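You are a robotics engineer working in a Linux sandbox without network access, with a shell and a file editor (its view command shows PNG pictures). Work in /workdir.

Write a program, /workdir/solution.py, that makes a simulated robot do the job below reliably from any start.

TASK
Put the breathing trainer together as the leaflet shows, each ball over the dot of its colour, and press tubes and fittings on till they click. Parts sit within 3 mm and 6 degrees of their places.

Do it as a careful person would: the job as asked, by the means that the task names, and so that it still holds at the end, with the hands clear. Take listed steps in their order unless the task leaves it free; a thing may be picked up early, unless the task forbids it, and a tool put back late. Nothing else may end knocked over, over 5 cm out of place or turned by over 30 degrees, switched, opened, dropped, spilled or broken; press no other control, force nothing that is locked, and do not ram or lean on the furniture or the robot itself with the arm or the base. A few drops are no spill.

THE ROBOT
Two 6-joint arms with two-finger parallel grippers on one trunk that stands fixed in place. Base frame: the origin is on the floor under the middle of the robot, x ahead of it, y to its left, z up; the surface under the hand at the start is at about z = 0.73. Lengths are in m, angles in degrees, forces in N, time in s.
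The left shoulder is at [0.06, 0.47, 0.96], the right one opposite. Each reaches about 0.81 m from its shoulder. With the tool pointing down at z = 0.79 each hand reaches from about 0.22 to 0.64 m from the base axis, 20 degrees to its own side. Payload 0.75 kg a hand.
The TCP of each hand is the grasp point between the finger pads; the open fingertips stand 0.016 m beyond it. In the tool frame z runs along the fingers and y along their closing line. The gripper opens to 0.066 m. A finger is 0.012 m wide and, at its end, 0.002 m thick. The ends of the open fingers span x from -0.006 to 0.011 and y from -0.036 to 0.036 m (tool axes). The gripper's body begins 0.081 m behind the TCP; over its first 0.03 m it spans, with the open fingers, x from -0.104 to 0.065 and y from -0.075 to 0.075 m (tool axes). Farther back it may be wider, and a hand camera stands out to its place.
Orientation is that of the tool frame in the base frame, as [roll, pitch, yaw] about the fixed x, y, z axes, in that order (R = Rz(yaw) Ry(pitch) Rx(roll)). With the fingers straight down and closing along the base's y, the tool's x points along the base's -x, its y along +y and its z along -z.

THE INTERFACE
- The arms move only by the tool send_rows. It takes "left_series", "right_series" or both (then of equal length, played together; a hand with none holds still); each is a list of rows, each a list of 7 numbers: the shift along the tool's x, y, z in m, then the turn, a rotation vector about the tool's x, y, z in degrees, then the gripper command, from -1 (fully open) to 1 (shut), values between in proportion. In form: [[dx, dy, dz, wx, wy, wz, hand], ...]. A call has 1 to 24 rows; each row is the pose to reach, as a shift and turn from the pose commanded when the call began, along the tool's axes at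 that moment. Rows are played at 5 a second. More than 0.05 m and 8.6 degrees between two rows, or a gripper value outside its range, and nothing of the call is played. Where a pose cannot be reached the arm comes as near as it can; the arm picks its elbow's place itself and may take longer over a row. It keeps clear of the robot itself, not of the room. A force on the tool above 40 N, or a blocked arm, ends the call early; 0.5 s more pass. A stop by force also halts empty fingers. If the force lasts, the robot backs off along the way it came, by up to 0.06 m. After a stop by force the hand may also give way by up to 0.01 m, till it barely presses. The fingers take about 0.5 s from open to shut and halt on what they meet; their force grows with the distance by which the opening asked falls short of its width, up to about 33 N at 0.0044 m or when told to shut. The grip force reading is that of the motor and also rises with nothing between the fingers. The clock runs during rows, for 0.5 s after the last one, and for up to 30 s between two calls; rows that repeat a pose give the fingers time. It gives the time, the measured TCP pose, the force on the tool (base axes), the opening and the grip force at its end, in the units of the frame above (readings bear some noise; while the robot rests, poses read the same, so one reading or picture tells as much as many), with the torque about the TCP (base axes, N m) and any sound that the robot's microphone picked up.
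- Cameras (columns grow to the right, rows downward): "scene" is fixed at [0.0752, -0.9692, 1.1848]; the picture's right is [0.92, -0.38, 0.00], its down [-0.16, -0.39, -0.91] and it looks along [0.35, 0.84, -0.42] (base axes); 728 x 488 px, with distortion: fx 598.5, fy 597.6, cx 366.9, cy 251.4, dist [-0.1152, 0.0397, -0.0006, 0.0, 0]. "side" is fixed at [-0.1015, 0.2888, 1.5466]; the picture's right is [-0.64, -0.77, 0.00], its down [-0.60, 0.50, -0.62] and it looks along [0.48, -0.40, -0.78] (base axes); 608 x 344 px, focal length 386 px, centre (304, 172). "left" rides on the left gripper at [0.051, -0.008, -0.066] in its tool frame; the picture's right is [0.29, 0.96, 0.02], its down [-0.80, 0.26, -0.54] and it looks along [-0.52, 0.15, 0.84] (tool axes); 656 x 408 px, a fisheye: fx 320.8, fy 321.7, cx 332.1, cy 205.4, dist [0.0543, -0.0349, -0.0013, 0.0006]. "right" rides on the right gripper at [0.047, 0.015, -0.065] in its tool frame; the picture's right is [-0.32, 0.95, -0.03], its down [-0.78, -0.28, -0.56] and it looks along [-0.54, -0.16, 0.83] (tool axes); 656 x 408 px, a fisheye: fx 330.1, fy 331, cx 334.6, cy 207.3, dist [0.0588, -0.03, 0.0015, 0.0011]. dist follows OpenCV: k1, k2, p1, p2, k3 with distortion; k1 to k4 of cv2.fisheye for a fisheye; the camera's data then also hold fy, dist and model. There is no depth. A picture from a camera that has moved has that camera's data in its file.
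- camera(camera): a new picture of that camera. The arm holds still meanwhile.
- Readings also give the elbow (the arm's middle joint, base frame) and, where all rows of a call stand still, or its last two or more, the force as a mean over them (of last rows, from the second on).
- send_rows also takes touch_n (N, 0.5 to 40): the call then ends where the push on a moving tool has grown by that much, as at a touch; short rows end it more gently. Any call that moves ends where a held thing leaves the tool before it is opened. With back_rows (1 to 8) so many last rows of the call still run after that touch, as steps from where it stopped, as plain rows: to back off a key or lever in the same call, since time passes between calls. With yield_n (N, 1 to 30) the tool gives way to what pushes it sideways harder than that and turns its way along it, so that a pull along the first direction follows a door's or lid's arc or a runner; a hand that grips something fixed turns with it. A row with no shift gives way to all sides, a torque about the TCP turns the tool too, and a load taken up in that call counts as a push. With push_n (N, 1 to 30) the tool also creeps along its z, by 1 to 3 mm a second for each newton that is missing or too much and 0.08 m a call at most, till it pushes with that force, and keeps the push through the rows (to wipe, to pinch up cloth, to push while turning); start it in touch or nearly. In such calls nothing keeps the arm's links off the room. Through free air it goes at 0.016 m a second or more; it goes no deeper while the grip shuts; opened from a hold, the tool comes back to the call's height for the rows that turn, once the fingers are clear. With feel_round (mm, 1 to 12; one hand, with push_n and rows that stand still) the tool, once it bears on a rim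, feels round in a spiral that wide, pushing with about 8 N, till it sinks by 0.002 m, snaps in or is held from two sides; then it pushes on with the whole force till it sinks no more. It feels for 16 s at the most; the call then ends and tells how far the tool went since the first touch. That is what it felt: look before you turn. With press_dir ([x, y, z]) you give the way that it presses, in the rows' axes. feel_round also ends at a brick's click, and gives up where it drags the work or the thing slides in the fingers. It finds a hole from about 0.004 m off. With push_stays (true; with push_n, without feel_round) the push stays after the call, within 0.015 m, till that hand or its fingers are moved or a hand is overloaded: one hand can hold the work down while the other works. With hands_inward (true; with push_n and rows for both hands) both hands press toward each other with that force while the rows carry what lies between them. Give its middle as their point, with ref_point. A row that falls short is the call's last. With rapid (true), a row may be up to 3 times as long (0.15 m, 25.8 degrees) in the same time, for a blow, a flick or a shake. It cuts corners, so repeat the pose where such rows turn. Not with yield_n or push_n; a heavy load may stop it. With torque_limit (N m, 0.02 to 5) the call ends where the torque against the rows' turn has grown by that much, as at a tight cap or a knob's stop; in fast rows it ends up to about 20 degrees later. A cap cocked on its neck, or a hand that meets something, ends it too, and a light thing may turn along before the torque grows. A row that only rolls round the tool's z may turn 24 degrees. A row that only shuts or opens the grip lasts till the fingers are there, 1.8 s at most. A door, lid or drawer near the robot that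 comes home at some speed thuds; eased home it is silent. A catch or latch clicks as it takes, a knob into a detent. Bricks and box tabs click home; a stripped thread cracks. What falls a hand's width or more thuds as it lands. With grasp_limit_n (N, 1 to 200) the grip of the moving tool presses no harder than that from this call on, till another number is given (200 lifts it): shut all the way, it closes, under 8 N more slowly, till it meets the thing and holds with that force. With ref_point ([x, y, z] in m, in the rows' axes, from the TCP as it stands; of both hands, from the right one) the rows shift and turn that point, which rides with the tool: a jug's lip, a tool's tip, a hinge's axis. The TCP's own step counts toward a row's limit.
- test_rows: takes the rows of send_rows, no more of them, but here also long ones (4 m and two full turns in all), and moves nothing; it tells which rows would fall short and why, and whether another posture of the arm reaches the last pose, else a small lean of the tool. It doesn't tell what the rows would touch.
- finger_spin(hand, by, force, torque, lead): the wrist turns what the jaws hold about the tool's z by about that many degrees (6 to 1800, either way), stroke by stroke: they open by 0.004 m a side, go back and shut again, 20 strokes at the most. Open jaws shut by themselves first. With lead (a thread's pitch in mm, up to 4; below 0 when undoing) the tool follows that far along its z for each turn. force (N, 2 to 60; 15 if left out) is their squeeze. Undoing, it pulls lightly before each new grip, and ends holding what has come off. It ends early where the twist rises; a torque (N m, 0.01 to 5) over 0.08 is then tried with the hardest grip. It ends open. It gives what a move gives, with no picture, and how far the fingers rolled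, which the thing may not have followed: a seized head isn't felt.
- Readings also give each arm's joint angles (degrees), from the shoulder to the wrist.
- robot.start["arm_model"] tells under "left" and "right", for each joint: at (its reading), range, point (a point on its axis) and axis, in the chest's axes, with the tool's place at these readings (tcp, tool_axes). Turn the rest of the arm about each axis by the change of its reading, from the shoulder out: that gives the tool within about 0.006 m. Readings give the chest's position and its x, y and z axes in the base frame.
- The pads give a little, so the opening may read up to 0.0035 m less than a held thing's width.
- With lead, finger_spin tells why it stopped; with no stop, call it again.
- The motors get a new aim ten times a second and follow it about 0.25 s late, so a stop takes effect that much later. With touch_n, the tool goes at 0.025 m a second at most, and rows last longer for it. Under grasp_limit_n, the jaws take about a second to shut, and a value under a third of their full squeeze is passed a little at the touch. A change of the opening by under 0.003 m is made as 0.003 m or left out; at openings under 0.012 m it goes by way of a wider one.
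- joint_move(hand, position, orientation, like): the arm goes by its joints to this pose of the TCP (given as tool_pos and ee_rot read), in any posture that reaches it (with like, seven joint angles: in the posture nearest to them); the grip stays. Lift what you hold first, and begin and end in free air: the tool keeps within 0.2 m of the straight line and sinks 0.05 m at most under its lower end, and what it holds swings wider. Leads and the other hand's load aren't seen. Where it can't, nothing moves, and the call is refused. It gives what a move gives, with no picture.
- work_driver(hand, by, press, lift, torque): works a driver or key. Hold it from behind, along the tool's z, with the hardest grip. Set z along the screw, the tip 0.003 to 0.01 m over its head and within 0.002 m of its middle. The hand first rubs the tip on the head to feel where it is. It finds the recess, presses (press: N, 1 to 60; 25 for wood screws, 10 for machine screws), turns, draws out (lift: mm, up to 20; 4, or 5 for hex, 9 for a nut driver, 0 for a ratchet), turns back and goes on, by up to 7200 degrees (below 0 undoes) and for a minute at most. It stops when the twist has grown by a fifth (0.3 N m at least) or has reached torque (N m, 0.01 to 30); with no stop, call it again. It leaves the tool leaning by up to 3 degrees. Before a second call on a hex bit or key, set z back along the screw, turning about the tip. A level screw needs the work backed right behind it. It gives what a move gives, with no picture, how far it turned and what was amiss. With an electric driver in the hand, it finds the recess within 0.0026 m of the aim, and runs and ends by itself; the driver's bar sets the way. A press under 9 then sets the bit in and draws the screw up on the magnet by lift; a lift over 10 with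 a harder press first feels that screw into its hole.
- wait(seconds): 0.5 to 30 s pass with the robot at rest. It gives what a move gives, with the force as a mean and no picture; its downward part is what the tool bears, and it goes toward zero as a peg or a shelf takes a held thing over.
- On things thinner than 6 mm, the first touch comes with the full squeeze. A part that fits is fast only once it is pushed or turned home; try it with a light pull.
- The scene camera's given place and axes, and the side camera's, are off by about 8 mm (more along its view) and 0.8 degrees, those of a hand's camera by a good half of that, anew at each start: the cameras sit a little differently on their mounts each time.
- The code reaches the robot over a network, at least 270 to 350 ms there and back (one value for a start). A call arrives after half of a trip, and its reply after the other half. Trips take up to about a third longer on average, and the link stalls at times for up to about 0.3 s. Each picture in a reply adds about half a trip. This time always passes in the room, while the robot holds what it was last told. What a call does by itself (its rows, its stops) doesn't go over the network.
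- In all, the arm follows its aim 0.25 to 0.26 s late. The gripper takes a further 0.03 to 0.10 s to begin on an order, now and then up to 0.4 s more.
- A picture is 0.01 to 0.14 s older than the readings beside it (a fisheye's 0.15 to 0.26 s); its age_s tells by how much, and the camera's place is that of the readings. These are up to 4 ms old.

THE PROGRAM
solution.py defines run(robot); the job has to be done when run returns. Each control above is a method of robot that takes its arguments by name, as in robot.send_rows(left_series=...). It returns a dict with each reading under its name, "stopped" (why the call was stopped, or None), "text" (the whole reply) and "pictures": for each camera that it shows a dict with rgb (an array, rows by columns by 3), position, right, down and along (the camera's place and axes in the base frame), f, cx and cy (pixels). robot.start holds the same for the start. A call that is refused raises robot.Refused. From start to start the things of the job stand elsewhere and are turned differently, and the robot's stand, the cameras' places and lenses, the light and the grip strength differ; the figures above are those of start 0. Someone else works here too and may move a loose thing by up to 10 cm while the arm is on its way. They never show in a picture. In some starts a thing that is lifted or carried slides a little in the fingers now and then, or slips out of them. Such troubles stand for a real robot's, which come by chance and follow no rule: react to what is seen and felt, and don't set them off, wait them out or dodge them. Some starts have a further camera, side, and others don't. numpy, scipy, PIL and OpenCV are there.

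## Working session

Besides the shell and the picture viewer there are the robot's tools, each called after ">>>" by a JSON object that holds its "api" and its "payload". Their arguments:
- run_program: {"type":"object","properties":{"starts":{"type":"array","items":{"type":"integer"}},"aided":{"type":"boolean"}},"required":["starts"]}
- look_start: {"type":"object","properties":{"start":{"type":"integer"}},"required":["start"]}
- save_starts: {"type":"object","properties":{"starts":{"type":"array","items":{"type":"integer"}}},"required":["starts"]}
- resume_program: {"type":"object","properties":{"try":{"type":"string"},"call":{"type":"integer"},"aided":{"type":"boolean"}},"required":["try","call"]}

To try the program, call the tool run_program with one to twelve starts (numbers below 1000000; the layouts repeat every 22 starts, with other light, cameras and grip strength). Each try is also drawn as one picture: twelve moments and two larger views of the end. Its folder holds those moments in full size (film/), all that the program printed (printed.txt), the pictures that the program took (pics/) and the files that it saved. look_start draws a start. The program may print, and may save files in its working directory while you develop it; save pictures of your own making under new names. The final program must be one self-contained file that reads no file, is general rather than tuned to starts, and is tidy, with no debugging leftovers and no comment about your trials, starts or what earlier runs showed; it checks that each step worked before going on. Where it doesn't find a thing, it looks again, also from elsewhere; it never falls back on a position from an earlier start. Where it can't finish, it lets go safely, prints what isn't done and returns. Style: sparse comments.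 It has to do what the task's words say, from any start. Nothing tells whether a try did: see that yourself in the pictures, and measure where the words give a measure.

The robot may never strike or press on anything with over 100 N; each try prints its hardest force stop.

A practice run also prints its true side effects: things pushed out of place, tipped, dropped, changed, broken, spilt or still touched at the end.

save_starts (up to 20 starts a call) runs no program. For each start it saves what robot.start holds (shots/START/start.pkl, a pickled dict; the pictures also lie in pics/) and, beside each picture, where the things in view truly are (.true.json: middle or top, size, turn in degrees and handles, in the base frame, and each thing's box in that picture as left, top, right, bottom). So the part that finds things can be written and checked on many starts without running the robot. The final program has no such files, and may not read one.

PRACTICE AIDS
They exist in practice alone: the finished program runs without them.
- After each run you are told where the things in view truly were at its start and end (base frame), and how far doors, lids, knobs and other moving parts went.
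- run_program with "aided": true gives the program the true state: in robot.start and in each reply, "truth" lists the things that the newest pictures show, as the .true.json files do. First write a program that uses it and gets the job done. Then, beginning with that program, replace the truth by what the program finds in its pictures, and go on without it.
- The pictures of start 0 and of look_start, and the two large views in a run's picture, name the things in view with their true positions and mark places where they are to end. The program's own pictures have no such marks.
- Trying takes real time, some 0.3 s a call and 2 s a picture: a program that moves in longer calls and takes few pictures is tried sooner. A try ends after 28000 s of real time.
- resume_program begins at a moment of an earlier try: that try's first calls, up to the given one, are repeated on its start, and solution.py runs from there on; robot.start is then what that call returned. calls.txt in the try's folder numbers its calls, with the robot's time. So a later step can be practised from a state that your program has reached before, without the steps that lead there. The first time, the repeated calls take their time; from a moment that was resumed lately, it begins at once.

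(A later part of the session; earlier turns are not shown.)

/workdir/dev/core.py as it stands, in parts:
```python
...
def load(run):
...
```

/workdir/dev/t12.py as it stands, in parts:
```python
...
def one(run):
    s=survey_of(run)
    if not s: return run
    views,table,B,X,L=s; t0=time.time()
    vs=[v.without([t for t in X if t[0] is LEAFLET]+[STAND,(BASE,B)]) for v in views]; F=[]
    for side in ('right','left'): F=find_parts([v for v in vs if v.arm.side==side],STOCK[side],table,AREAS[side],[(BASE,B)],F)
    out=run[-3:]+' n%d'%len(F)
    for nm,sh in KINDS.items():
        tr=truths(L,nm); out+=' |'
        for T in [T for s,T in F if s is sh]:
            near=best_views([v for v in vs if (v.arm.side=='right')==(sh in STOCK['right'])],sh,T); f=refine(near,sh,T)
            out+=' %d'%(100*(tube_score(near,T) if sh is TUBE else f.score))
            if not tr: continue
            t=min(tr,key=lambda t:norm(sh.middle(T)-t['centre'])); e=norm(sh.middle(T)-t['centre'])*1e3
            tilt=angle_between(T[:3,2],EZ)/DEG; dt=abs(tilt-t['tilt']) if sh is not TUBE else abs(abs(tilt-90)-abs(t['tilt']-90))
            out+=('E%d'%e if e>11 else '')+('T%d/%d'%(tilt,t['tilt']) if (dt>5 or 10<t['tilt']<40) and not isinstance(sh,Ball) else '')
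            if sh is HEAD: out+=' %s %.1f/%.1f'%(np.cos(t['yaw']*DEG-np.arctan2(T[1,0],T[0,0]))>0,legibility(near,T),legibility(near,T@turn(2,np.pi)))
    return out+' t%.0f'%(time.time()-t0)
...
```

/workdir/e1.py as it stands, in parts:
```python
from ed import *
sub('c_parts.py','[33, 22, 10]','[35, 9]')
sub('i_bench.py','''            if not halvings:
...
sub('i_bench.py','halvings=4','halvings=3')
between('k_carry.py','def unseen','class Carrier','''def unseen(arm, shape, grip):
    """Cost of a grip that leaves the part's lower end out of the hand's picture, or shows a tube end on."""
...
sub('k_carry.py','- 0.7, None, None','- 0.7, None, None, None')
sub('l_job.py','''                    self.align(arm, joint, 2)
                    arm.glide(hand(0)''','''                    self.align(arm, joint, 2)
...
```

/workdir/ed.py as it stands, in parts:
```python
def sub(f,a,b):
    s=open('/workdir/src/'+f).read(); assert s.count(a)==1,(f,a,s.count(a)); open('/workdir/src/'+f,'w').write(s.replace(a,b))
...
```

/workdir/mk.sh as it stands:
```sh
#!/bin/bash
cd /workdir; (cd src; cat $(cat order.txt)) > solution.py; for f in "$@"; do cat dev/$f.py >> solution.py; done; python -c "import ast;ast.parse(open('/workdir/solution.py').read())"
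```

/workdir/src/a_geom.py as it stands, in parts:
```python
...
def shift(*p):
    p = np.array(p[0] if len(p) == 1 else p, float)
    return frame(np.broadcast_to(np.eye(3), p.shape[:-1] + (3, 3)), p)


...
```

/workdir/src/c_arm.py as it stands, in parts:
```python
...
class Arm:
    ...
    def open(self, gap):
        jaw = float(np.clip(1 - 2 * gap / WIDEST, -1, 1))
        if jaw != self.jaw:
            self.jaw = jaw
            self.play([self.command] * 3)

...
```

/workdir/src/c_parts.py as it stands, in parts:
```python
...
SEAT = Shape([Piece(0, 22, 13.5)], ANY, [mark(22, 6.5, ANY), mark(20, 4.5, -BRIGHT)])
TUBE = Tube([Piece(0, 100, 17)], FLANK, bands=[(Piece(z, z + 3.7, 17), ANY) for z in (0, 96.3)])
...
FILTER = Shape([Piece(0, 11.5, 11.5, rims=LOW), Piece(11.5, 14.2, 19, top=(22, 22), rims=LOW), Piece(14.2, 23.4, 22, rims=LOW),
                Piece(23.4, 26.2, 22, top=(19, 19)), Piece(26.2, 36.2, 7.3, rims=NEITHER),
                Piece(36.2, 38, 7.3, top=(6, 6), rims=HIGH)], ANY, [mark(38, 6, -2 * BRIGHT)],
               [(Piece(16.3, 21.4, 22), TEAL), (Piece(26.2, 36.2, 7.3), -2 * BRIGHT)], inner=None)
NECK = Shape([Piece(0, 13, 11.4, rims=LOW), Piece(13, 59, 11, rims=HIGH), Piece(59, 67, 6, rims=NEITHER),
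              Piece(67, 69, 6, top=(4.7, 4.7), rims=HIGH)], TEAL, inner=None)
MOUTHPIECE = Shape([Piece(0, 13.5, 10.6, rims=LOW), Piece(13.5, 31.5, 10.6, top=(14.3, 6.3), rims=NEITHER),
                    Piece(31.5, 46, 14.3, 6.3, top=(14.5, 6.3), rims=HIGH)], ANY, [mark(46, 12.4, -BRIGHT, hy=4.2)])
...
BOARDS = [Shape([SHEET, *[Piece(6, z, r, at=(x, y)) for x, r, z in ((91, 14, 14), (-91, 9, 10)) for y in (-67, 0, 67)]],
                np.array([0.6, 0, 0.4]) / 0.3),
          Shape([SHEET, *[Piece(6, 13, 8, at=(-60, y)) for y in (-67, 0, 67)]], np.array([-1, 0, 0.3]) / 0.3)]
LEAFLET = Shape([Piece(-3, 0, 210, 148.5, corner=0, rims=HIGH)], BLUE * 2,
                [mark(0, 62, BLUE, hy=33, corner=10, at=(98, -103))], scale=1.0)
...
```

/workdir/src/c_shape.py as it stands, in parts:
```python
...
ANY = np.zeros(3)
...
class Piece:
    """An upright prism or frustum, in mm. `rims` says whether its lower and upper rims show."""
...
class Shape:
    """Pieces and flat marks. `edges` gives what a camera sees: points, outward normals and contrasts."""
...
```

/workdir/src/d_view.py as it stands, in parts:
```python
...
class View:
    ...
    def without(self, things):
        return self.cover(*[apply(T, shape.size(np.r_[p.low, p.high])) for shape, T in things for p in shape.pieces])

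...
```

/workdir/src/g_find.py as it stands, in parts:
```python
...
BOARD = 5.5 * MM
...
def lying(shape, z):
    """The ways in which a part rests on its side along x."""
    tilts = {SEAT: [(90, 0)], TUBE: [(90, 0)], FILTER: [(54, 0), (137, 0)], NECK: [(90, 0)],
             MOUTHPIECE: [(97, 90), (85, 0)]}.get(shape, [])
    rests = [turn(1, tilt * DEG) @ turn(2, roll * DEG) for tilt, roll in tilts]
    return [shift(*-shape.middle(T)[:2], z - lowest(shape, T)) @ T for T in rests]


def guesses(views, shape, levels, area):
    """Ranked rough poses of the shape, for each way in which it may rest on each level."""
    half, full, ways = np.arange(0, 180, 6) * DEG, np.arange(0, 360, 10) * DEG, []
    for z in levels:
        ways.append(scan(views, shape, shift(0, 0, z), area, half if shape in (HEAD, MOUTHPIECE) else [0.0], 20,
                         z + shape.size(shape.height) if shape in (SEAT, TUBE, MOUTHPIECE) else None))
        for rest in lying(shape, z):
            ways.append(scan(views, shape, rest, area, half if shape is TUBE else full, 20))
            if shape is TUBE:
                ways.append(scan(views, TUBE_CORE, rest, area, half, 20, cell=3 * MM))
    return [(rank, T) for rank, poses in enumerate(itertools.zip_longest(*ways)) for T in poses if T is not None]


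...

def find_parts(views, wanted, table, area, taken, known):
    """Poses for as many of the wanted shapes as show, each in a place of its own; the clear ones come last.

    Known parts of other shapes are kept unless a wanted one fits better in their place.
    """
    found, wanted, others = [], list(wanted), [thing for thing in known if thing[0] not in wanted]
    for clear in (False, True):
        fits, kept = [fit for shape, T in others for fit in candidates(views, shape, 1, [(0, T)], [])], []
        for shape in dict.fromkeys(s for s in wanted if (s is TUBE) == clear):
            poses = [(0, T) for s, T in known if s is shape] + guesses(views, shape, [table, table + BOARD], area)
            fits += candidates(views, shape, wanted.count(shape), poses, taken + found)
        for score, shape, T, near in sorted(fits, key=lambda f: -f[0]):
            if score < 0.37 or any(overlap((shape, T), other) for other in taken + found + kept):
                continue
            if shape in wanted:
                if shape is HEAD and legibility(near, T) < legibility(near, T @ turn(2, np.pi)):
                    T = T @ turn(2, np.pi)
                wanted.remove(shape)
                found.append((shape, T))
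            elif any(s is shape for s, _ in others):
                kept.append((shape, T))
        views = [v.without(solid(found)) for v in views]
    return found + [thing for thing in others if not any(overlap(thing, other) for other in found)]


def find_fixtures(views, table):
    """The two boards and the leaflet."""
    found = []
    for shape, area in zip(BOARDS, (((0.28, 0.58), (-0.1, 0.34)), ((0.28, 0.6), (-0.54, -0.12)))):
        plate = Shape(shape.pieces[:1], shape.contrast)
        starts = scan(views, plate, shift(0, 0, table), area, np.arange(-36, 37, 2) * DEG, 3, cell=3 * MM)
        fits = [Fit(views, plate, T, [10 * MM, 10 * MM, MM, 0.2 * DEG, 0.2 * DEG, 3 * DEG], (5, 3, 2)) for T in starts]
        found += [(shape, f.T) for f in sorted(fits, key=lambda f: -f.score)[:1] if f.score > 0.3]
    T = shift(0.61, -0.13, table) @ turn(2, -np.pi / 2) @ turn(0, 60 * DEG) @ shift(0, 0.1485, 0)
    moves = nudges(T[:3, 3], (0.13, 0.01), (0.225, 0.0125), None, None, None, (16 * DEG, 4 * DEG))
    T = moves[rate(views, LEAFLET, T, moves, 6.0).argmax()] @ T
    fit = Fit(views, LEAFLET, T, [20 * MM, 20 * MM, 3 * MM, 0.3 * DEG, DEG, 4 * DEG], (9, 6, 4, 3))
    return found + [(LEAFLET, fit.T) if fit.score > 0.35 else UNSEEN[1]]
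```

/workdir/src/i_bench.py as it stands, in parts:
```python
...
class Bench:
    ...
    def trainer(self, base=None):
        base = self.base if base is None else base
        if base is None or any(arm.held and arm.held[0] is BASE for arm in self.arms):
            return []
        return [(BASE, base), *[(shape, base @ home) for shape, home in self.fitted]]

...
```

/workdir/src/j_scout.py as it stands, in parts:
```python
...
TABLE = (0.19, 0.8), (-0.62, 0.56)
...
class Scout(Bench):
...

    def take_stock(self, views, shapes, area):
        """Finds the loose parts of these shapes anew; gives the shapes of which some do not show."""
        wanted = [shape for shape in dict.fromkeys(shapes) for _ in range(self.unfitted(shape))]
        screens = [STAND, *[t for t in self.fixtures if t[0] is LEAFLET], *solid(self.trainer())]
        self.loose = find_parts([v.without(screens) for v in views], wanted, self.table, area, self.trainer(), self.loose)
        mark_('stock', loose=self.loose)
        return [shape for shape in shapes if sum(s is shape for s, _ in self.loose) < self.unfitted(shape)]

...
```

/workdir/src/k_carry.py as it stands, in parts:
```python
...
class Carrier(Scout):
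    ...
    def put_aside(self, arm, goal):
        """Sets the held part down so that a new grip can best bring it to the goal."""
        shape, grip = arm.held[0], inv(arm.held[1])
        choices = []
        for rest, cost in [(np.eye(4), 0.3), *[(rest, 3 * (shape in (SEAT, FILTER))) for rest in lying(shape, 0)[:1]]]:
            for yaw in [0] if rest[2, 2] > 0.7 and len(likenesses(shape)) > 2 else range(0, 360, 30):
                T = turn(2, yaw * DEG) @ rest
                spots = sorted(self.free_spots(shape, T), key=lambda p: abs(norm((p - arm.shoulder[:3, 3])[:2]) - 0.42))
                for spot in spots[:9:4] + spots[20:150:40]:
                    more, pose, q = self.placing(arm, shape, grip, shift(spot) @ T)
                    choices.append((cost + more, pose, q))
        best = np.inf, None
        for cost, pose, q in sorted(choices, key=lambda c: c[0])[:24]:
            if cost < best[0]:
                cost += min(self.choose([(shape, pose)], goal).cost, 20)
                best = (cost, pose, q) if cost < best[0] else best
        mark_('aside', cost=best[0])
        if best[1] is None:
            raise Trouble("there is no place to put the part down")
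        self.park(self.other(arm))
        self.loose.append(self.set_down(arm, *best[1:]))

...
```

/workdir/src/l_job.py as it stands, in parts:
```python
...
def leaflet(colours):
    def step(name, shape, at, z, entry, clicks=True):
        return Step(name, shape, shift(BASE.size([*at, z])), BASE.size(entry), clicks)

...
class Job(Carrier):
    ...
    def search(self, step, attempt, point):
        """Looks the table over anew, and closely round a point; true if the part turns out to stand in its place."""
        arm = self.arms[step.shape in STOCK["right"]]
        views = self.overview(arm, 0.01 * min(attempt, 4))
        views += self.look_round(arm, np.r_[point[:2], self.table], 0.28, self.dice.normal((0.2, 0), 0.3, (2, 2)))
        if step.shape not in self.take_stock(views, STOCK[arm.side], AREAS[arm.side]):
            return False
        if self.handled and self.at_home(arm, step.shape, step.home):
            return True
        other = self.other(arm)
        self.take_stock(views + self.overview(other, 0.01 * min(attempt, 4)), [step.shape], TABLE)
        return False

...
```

View /workdir/start0/pics/000_side.png

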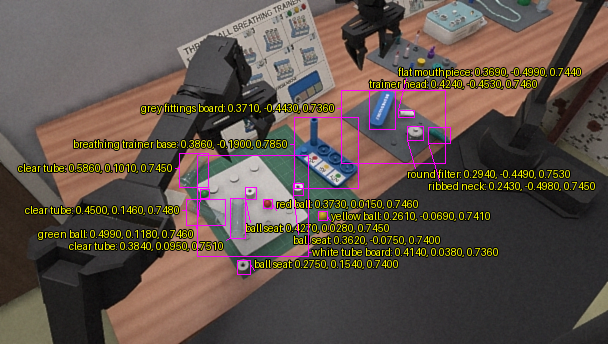

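```bash
cd /workdir; cat > /tmp/e.py <<'EOF'
from ed import *
sub('g_find.py','''    tilts = {SEAT: [(90, 0)], TUBE: [(90, 0)], FILTER: [(54, 0), (137, 0)], NECK: [(90, 0)],
             MOUTHPIECE: [(97, 90), (85, 0)]}.get(shape, [])
''','''    tilts = {SEAT: [(90, 0)], TUBE: [(90, 0)], NECK: [(90, 0)], MOUTHPIECE: [(97, 90), (85, 0)]}.get(shape, [])
''')
sub('g_find.py','''def guesses(views, shape, levels, area):
    """Ranked rough poses of the shape, for each way in which it may rest on each level."""''','''def guesses(views, shape, levels, area, fallen):
    """Ranked rough poses of the shape, for each way in which it may rest on each level; only a fallen seat lies."""''')
sub('g_find.py','''        for rest in lying(shape, z):
''','''        for rest in lying(shape, z) if fallen or shape is not SEAT else []:
''')
sub('g_find.py','def find_parts(views, wanted, table, area, taken, known):','def find_parts(views, wanted, table, area, taken, known, fallen=False):')
sub('g_find.py','guesses(views, shape, [table, table + BOARD], area)','guesses(views, shape, [table, table + BOARD], area, fallen)')
sub('j_scout.py','def take_stock(self, views, shapes, area):','def take_stock(self, views, shapes, area, fallen=False):')
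sub('j_scout.py','''        self.loose = find_parts([v.without(screens) for v in views], wanted, self.table, area, self.trainer(), self.loose)
''','''        taken = self.trainer() + [t for t in self.fixtures if t[0] is OTHER_KIT]
        self.loose = find_parts([v.without(screens) for v in views], wanted, self.table, area, taken, self.loose, fallen)
''')
sub('l_job.py','[step.shape], TABLE)','[step.shape], TABLE, attempt > 1)')
sub('k_carry.py','3 * (shape in (SEAT, FILTER))','3 * (shape is SEAT)')
sub('c_parts.py','''LEAFLET = Shape(''','''OTHER_KIT = Shape([Piece(0, 30, 110, 100, corner=0, at=(140, -290))], ANY, scale=1.0)
LEAFLET = Shape(''')
sub('g_find.py','''    """The two boards and the leaflet."""''','''    """The two boards, the room that the neighbouring kit takes up beyond the second, and the leaflet."""''')
sub('g_find.py','''    T = shift(0.61, -0.13, table)''','''    found += [(OTHER_KIT, shift(T[:3, 3])) for shape, T in found if shape is BOARDS[1]]
    T = shift(0.61, -0.13, table)''')
EOF
python /tmp/e.py 2>&1 || (cp /tmp/e.py ./e_.py; python e_.py; rm e_.py); grep -n "OTHER_KIT\|fallen" src/*.py | cut -c1-150; grep -n "name_of\|_SH\|def nm" dev/log.py | head; python - <<'EOF'
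import json,glob,numpy as np
rows=[]
for s in range(22):
    tr={}
    for f in glob.glob(f'/workdir/shots/{s}/pics/*.true.json'):
        d=json.load(open(f)); d=d if isinstance(d,list) else d.get('things',d)
        for t in d:
            tr[(t['name'],tuple(np.round(t.get('centre') or t.get('top') or t.get('middle'),2)))]=t
    g=[t for k,t in tr.items() if 'grey' in k[0]]
    if not g: continue
    gp=np.array(g[0].get('centre') or g[0].get('top'))
    for k,t in tr.items():
        p=np.array(k[1])-gp
        if -0.45<p[1]<-0.1: rows.append((k[0],p[0],p[1],s,t.get('size')))
import collections
by=collections.defaultdict(list)
for r in rows: by[r[0]].append(r)
for n,r in by.items(): a=np.array([x[1:3] for x in r]); print(n,len(r),a.min(0).round(2),a.max(0).round(2),r[0][4])
EOF
```

```text
src/c_parts.py:38:OTHER_KIT = Shape([Piece(0, 30, 110, 100, corner=0, at=(140, -290))], ANY, scale=1.0)
src/g_find.py:25:def guesses(views, shape, levels, area, fallen):
src/g_find.py:26:    """Ranked rough poses of the shape, for each way in which it may rest on each level; only a fallen seat lies."""
src/g_find.py:31:        for rest in lying(shape, z) if fallen or shape is not SEAT else []:
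src/g_find.py:147:def find_parts(views, wanted, table, area, taken, known, fallen=False):
src/g_find.py:156:            poses = [(0, T) for s, T in known if s is shape] + guesses(views, shape, [table, table + BOARD], area, fallen)
src/g_find.py:180:    found += [(OTHER_KIT, shift(T[:3, 3])) for shape, T in found if shape is BOARDS[1]]
src/j_scout.py:71:    def take_stock(self, views, shapes, area, fallen=False):
src/j_scout.py:75:        taken = self.trainer() + [t for t in self.fixtures if t[0] is OTHER_KIT]
src/j_scout.py:76:        self.loose = find_parts([v.without(screens) for v in views], wanted, self.table, area, taken, self.loose, fallen)
5:def name_of(shape):
27:_names = lambda things: [(name_of(s), T) for s, T in things]
30:    if 'shape' in kw: kw['shape'] = name_of(kw['shape'])
ribbed neck 4 [-0.14 -0.12] [ 0.  -0.1] [0.022, 0.022, 0.066]
trainer head 1 [ 0.04 -0.12] [ 0.04 -0.12] [0.172, 0.042, 0.024]
flat mouthpiece 1 [-0.14 -0.12] [-0.14 -0.12] [0.028, 0.02, 0.044]
```

```bash
cd /workdir; cat dev/log.py; sed -i 's/AREAS\[side\],\[(BASE,B)\],F)/AREAS[side],[(BASE,B)]+[(OTHER_KIT,shift(T[:3,3])) for s_,T in X if s_ is BOARDS[1]],F)/' dev/t12.py; cd dev; OMP_NUM_THREADS=1 timeout 560 python t12.py 022_ 024_
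```

```text
import os as _os, pickle as _pk, time as _time, traceback as _tb
np.set_printoptions(precision=2, suppress=True, linewidth=200)
LOG = []; STATE = globals().get("STATE", {}); _LAST = [0]
def name_of(shape):
    return next((k for k, v in [*globals().items(), *BALLS.items(), ('B0', BOARDS[0]), ('B1', BOARDS[1]), ('U0', UNSEEN[0][0]), ('U1', UNSEEN[1][0])] if v is shape), None)
def shape_of(n): return {'B0': BOARDS[0], 'B1': BOARDS[1], 'U0': UNSEEN[0][0], 'U1': UNSEEN[1][0], **BALLS, **globals()}[n]
class Logged:
    def __init__(s, r): s._r = r; s.start = dict(r.start, **STATE.get("start", {})); s.Refused = r.Refused; LOG.append(dict(n='start', kw={}, r=dict(s.start))); s.truth = r.start.get('truth')
    def __getattr__(s, n):
        def call(**kw):
            if len(LOG) > 3200: raise KeyError('too long')
            try: r = getattr(s._r, n)(**kw)
            except s.Refused as e:
                LOG.append(dict(n=n, kw=kw, refused=str(e))); raise
            LOG.append(dict(n=n, kw=kw, r=dict(r)))
            if r.get('pictures'):
                _os.makedirs('mine', exist_ok=True); LOG[-1]['r']['pictures'] = {}; _LAST[0] = len(LOG) - 1
                for k, p in r['pictures'].items():
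                    f = 'mine/%04d_%s.png' % (len(LOG) - 1, k); cv2.imwrite(f, np.ascontiguousarray(p['rgb'][..., ::-1])); LOG[-1]['r']['pictures'][k] = dict(p, rgb=f)
            if r.get('truth'): s.truth = r['truth']
            return r
        return call
_vi = View.__init__
def _vinit(s, *a): _vi(s, *a); s.index = _LAST[0]
View.__init__ = _vinit
_names = lambda things: [(name_of(s), T) for s, T in things]
_ARM = ('eye', 'offset', 'flex', 'root', 'tip', 'heading', 'friction', 'doubt', 'jaw', 'command', 'clicks')
def mark_(n, **kw):
    if 'shape' in kw: kw['shape'] = name_of(kw['shape'])
    for k in ('loose', 'fitted'):
        if k in kw: kw[k] = _names(kw[k])
    if 'arm' in kw:
        a = kw.pop('arm'); kw.update(side=a.side, pose=a.pose(), gap=a.gap, cal={k: a.__dict__[k] for k in _ARM[:5]}, command=a.command.copy(), q=a.q.copy(), held=a.held and a.held[1], force=a.force)
    if 'job' in kw:
        j = kw.pop('job'); kw.update(table=j.table, base=j.base, things={k: _names(j.__dict__[k]) for k in ('fixtures', 'loose', 'fitted')},
            arms=[copy.deepcopy(dict({k: a.__dict__[k] for k in _ARM}, held=a.held and _names([a.held])[0])) for a in j.arms])
    if kw.get('problem') is not None:
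        kw['where'] = [f.name for f in _tb.extract_tb(kw['problem'].__traceback__)][1:]; kw['problem'] = str(kw['problem'])
    LOG.append(dict(n='mark', what=n, scale=Shape.scale, **kw))
    if n == 'attempt':
        dump()
        if STATE.get('name') == kw['name'] and kw['attempt'] < STATE['attempt']: raise Trouble('resumed')
def dump(): _pk.dump(LOG, open('log.pkl', 'wb'))
if STATE:
    def _survey(j):
        Shape.scale, j.table, j.base = STATE['scale'], STATE['table'], STATE['base']
        for k in ('fixtures', 'loose'): j.__dict__[k] = [(shape_of(s), T) for s, T in STATE['things'][k]]
        for a, d in zip(j.arms, STATE['arms']): a.__dict__.update(d); a.held = a.held and (shape_of(a.held[0]), a.held[1])
        j.settled = j.awkward(j.base); return list(COLOURS)
    Job.prepare = _survey; _fit = Job.fit
    def _fit2(j, step):
        k = len(j.fitted) - len(STATE['things']['fitted'])
        if 0 <= k < STATE.get('count', 99): _fit(j, step)
    Job.fit = _fit2
_run = run
def run(robot):
    try: _run(Logged(robot))
    except Exception: _tb.print_exc(limit=-3)
    dump()
239 n13 | 66 64 64 | 77 53 51 | 81 | 77 | 77 | 65 True 2.6/0.4 | 57 | 84 | 77 t17
242 n13 | 76T8/0 71 64 | 65 57 50 | 68 | 82 | 68 | 68 True 2.8/0.4 | 57 | 76 | 79 t18
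245 n13 | 67 58 52 | 74 55 48 | 76 | 81 | 63 | 84 True 2.5/0.4 | 56 | 77 | 73 t19
248 n13 | 67 64 60 | 70 68 53 | 70 | 77 | 73 | 77 True 2.7/0.3 | 47 | 72 | 69 t19
249 n13 | 61 57 56 | 64 54 47 | 74 | 75 | 78 | 75 True 2.7/0.4 | 57 | 80 | 81 t21
251 n13 | 69T16/17 64 56 | 62 61 59 | 74 | 80 | 81 | 68 True 2.8/0.4 | 60 | 68 | 73 t19
252 n13 | 62 59 55 | 65 60 59 | 69 | 73 | 82 | 68 True 2.9/0.4 | 60 | 69 | 74 t19
253 n13 | 69 59T10/0 58 | 74 53 48 | 74 | 79 | 72 | 75 True 2.8/0.5 | 62 | 73 | 83 t20
254 n13 | 65 61 57 | 68 49 48 | 71 | 72 | 61 | 65 True 2.7/0.4 | 57 | 70 | 79 t18
255 n13 | 68 63 62 | 59 61 48 | 75 | 80 | 85 | 80 True 2.6/0.2 | 46T11/15 | 69 | 76 t19
243 n13 | 58 52 54 | 65 54 54 | 61 | 68 | 40 | 62 True 2.7/0.3 | 56 | 84 | 77 t16
246 n13 | 68 63 61 | 65 59 58 | 68 | 72 | 77 | 76 True 2.7/0.3 | 56 | 73 | 76 t17
251 n13 | 68T15/17 61 56 | 62 61 60 | 68 | 78 | 79 | 71 True 2.7/0.3 | 61T5/0 | 63 | 72 t18
257 n13 | 68 61 58 | 62 56 51 | 69 | 75 | 81 | 71 True 2.7/0.3 | 57 | 78 | 75 t17
```

```bash
cd /workdir; cd dev; OMP_NUM_THREADS=1 timeout 500 python dry.py 0 2>&1 | tail -24 | cut -c1-200; cd ..; ./mk.sh log; python dev/lint.py | tail -3
```

```text
 0 v18 27.4 (0.33 -0.16 20)  S0.4 S0.7 S1.6 T1.3l6 T1.6l6 T2.3l7 r0.2 y0.2 g1.6 H0.0 F0.1 Ninfr11[A1.5]1.2r6 M1.6r7 n97 t14
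 1 v18 0.7 (0.42 -0.03 19)  S0.8 S0.7 S0.7 T1.2l6 T2.3l6 T4.1l9[A1.3]1.3l6 r0.5 y0.4 g0.8 H0.2 F0.1 N1.6r4 M1.7r7 n90 t17
 2 v18 3.4 (0.36 -0.07 30)  S0.5 S0.6 S0.6 T1.2l6 T2.5l6 T2.9l6 r0.3 y0.5 g0.5 H0.0 F0.1 N1.3r8 M1.6r6 n90 t9
 3 v18 16.9 (0.41 -0.08 59)  S1.0 S0.8 S0.7 T1.2l6 T1.1l2 T5.8l9[A1.2]1.2l6 r1.0 y0.5 g0.6 H0.0 F0.1 N2.1r7 Minfr8[A1.9]1.8r7 n102 t23
 4 v18 1.5 (0.39 -0.02 30)  S0.4 S0.3 S0.3 T1.2l6 T1.3l6 T1.2l6 r0.3 y0.2 g0.4 H0.2 F0.1 N1.5r8 M1.4r6 n88 t7
 5 v18 1.8 (0.34 -0.07 60)  S0.6 S0.3 S0.3 T1.2l6 T1.2l6 T1.2l6 r0.4 y0.2 g0.2 H0.0 F0.1 N3.3r6 M1.4r6 n96 t9
 6 v18 15.1 (0.36 -0.06 40)  S0.7 S0.4 S0.4 T1.5l7 T2.3l7 T4.0l8[A1.3]1.2l6 r0.4 y0.5 g0.3 H0.5 F0.1 N1.3r8 M2.2r7 n93 t16
 7 v18 14.4 (0.31 -0.06 80)  S0.3 S0.2 S0.6 T1.2l3 T2.0l6 T2.5l5 r0.3 y0.3 g0.1 H0.0 F0.1 N3.3r8 M3.3r5 n97 t7
 8 v18 10.6 (0.32 -0.08 30)  S0.7 S0.4 S0.4 T1.0l2 T1.3l6 T1.4l7 r0.3 y0.2 g0.5 H0.0 F0.1 N1.2r6 M3.5r11[A2.2]1.6r7 n97 t15
 9 v18 0.1 (0.40 -0.03 35)  S0.6 S0.4 S0.4 T1.2l6 T1.5l7 T2.1l6 r0.4 y0.4 g0.3 H0.1 F0.1 N1.5r7 M3.5r9[A1.6]1.6r7 n90 t15
10 v18 22.1 (0.35 -0.03 79)  S0.4 S0.2 S0.1 T1.2l6 T1.7l7 T2.1l6 r0.4 y0.2 g0.0 H0.0 F0.1 N1.5r7 M2.0r6 n89 t8
11 v18 12.3 (0.41 -0.11 30)  S0.7 S1.0 S1.2 T1.2l6 T1.5l6 T2.6l5 r1.0 y0.1 g1.0 H0.0 F0.1 N1.2r6 M1.6r7 n92 t8
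12 v18 27.6 (0.32 -0.15 20)  S0.4 S1.1 S1.2 T1.1r2 T1.2r6 T3.3l7 r0.5 y0.9 g0.5 H0.0 F0.1 N1.5r5 M2.7r6 n95 t9
13 v18 24.4 (0.34 -0.08 40)  S0.7 S0.5 S0.7 T1.2r7 T1.7l7 T2.2l7 r0.4 y0.4 g0.5 H0.0 F0.1 N1.5r5 M1.6r7 n92 t9
14 v18 16.6 (0.38 -0.04 40)  S0.6 S0.3 S0.3 T1.2l7 T1.5l7 T1.9l7 r0.5 y0.2 g0.3 H0.1 F0.1 N1.1r6 Minfr12[A3.0]1.6r7 n94 t15
15 v18 1.4 (0.37 -0.04 30)  S0.5 S0.3 S0.3 T1.2l6 T1.2l6 T2.5l7 r0.4 y0.2 g0.5 H0.1 F0.1 N1.1r6 M1.8r5 n88 t9
16 v18 21.2 (0.38 0.02 69)  S0.3 S0.1 S0.1 T1.2l6 T1.6l7 T2.5l7 r0.2 y0.1 g0.0 H1.0 F0.1 N1.5r7 M1.7r7 n91 t8
17 v18 9.9 (0.40 -0.01 40)  S0.4 S0.3 S0.3 T1.2l6 T1.8l6 T2.0l7 r0.3 y0.3 g0.2 H0.2 F0.1 N1.3r7 M1.6r7 n90 t8
18 v18 16.8 (0.39 -0.01 59)  S0.4 S0.3 S0.2 T1.2l6 T1.3l6 T1.9l7 r0.4 y0.2 g0.2 H0.1 F0.1 N1.4r6 M1.9r7 n92 t8
19 v18 3.8 (0.36 -0.06 30)  S0.7 S0.4 S0.5 T1.0l1 T1.2l6 T1.3l2 r0.5 y0.2 g0.3 H0.0 F0.1 N2.1r9 M1.7r6 n94 t9
20 v18 29.4 (0.35 -0.04 10)  S0.5 S0.4 S0.5 T1.2l6 T1.6l7 T1.3l6 r0.2 y0.4 g0.4 H0.1 F0.1 N2.7r7 M2.3r5 n86 t8
21 v18 3.6 (0.44 -0.03 39)  S0.8 S0.7 S0.7 T1.2l6 T1.3l6 T3.6l9[A1.2]1.2l6 r0.4 y0.4 g0.4 H0.2 F0.1 N1.2r7 M1.6r6 n99 t15
unused globals {'LABEL', '_', '_time', 'DOT'}
unused attrs {'__getattr__', 'truth'}
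unknown attrs {'thing', '_replace', 'cost', 'CORNERS', 'STEPS', 'grip', 'shape', 'name', 'home', 'entry'}
```

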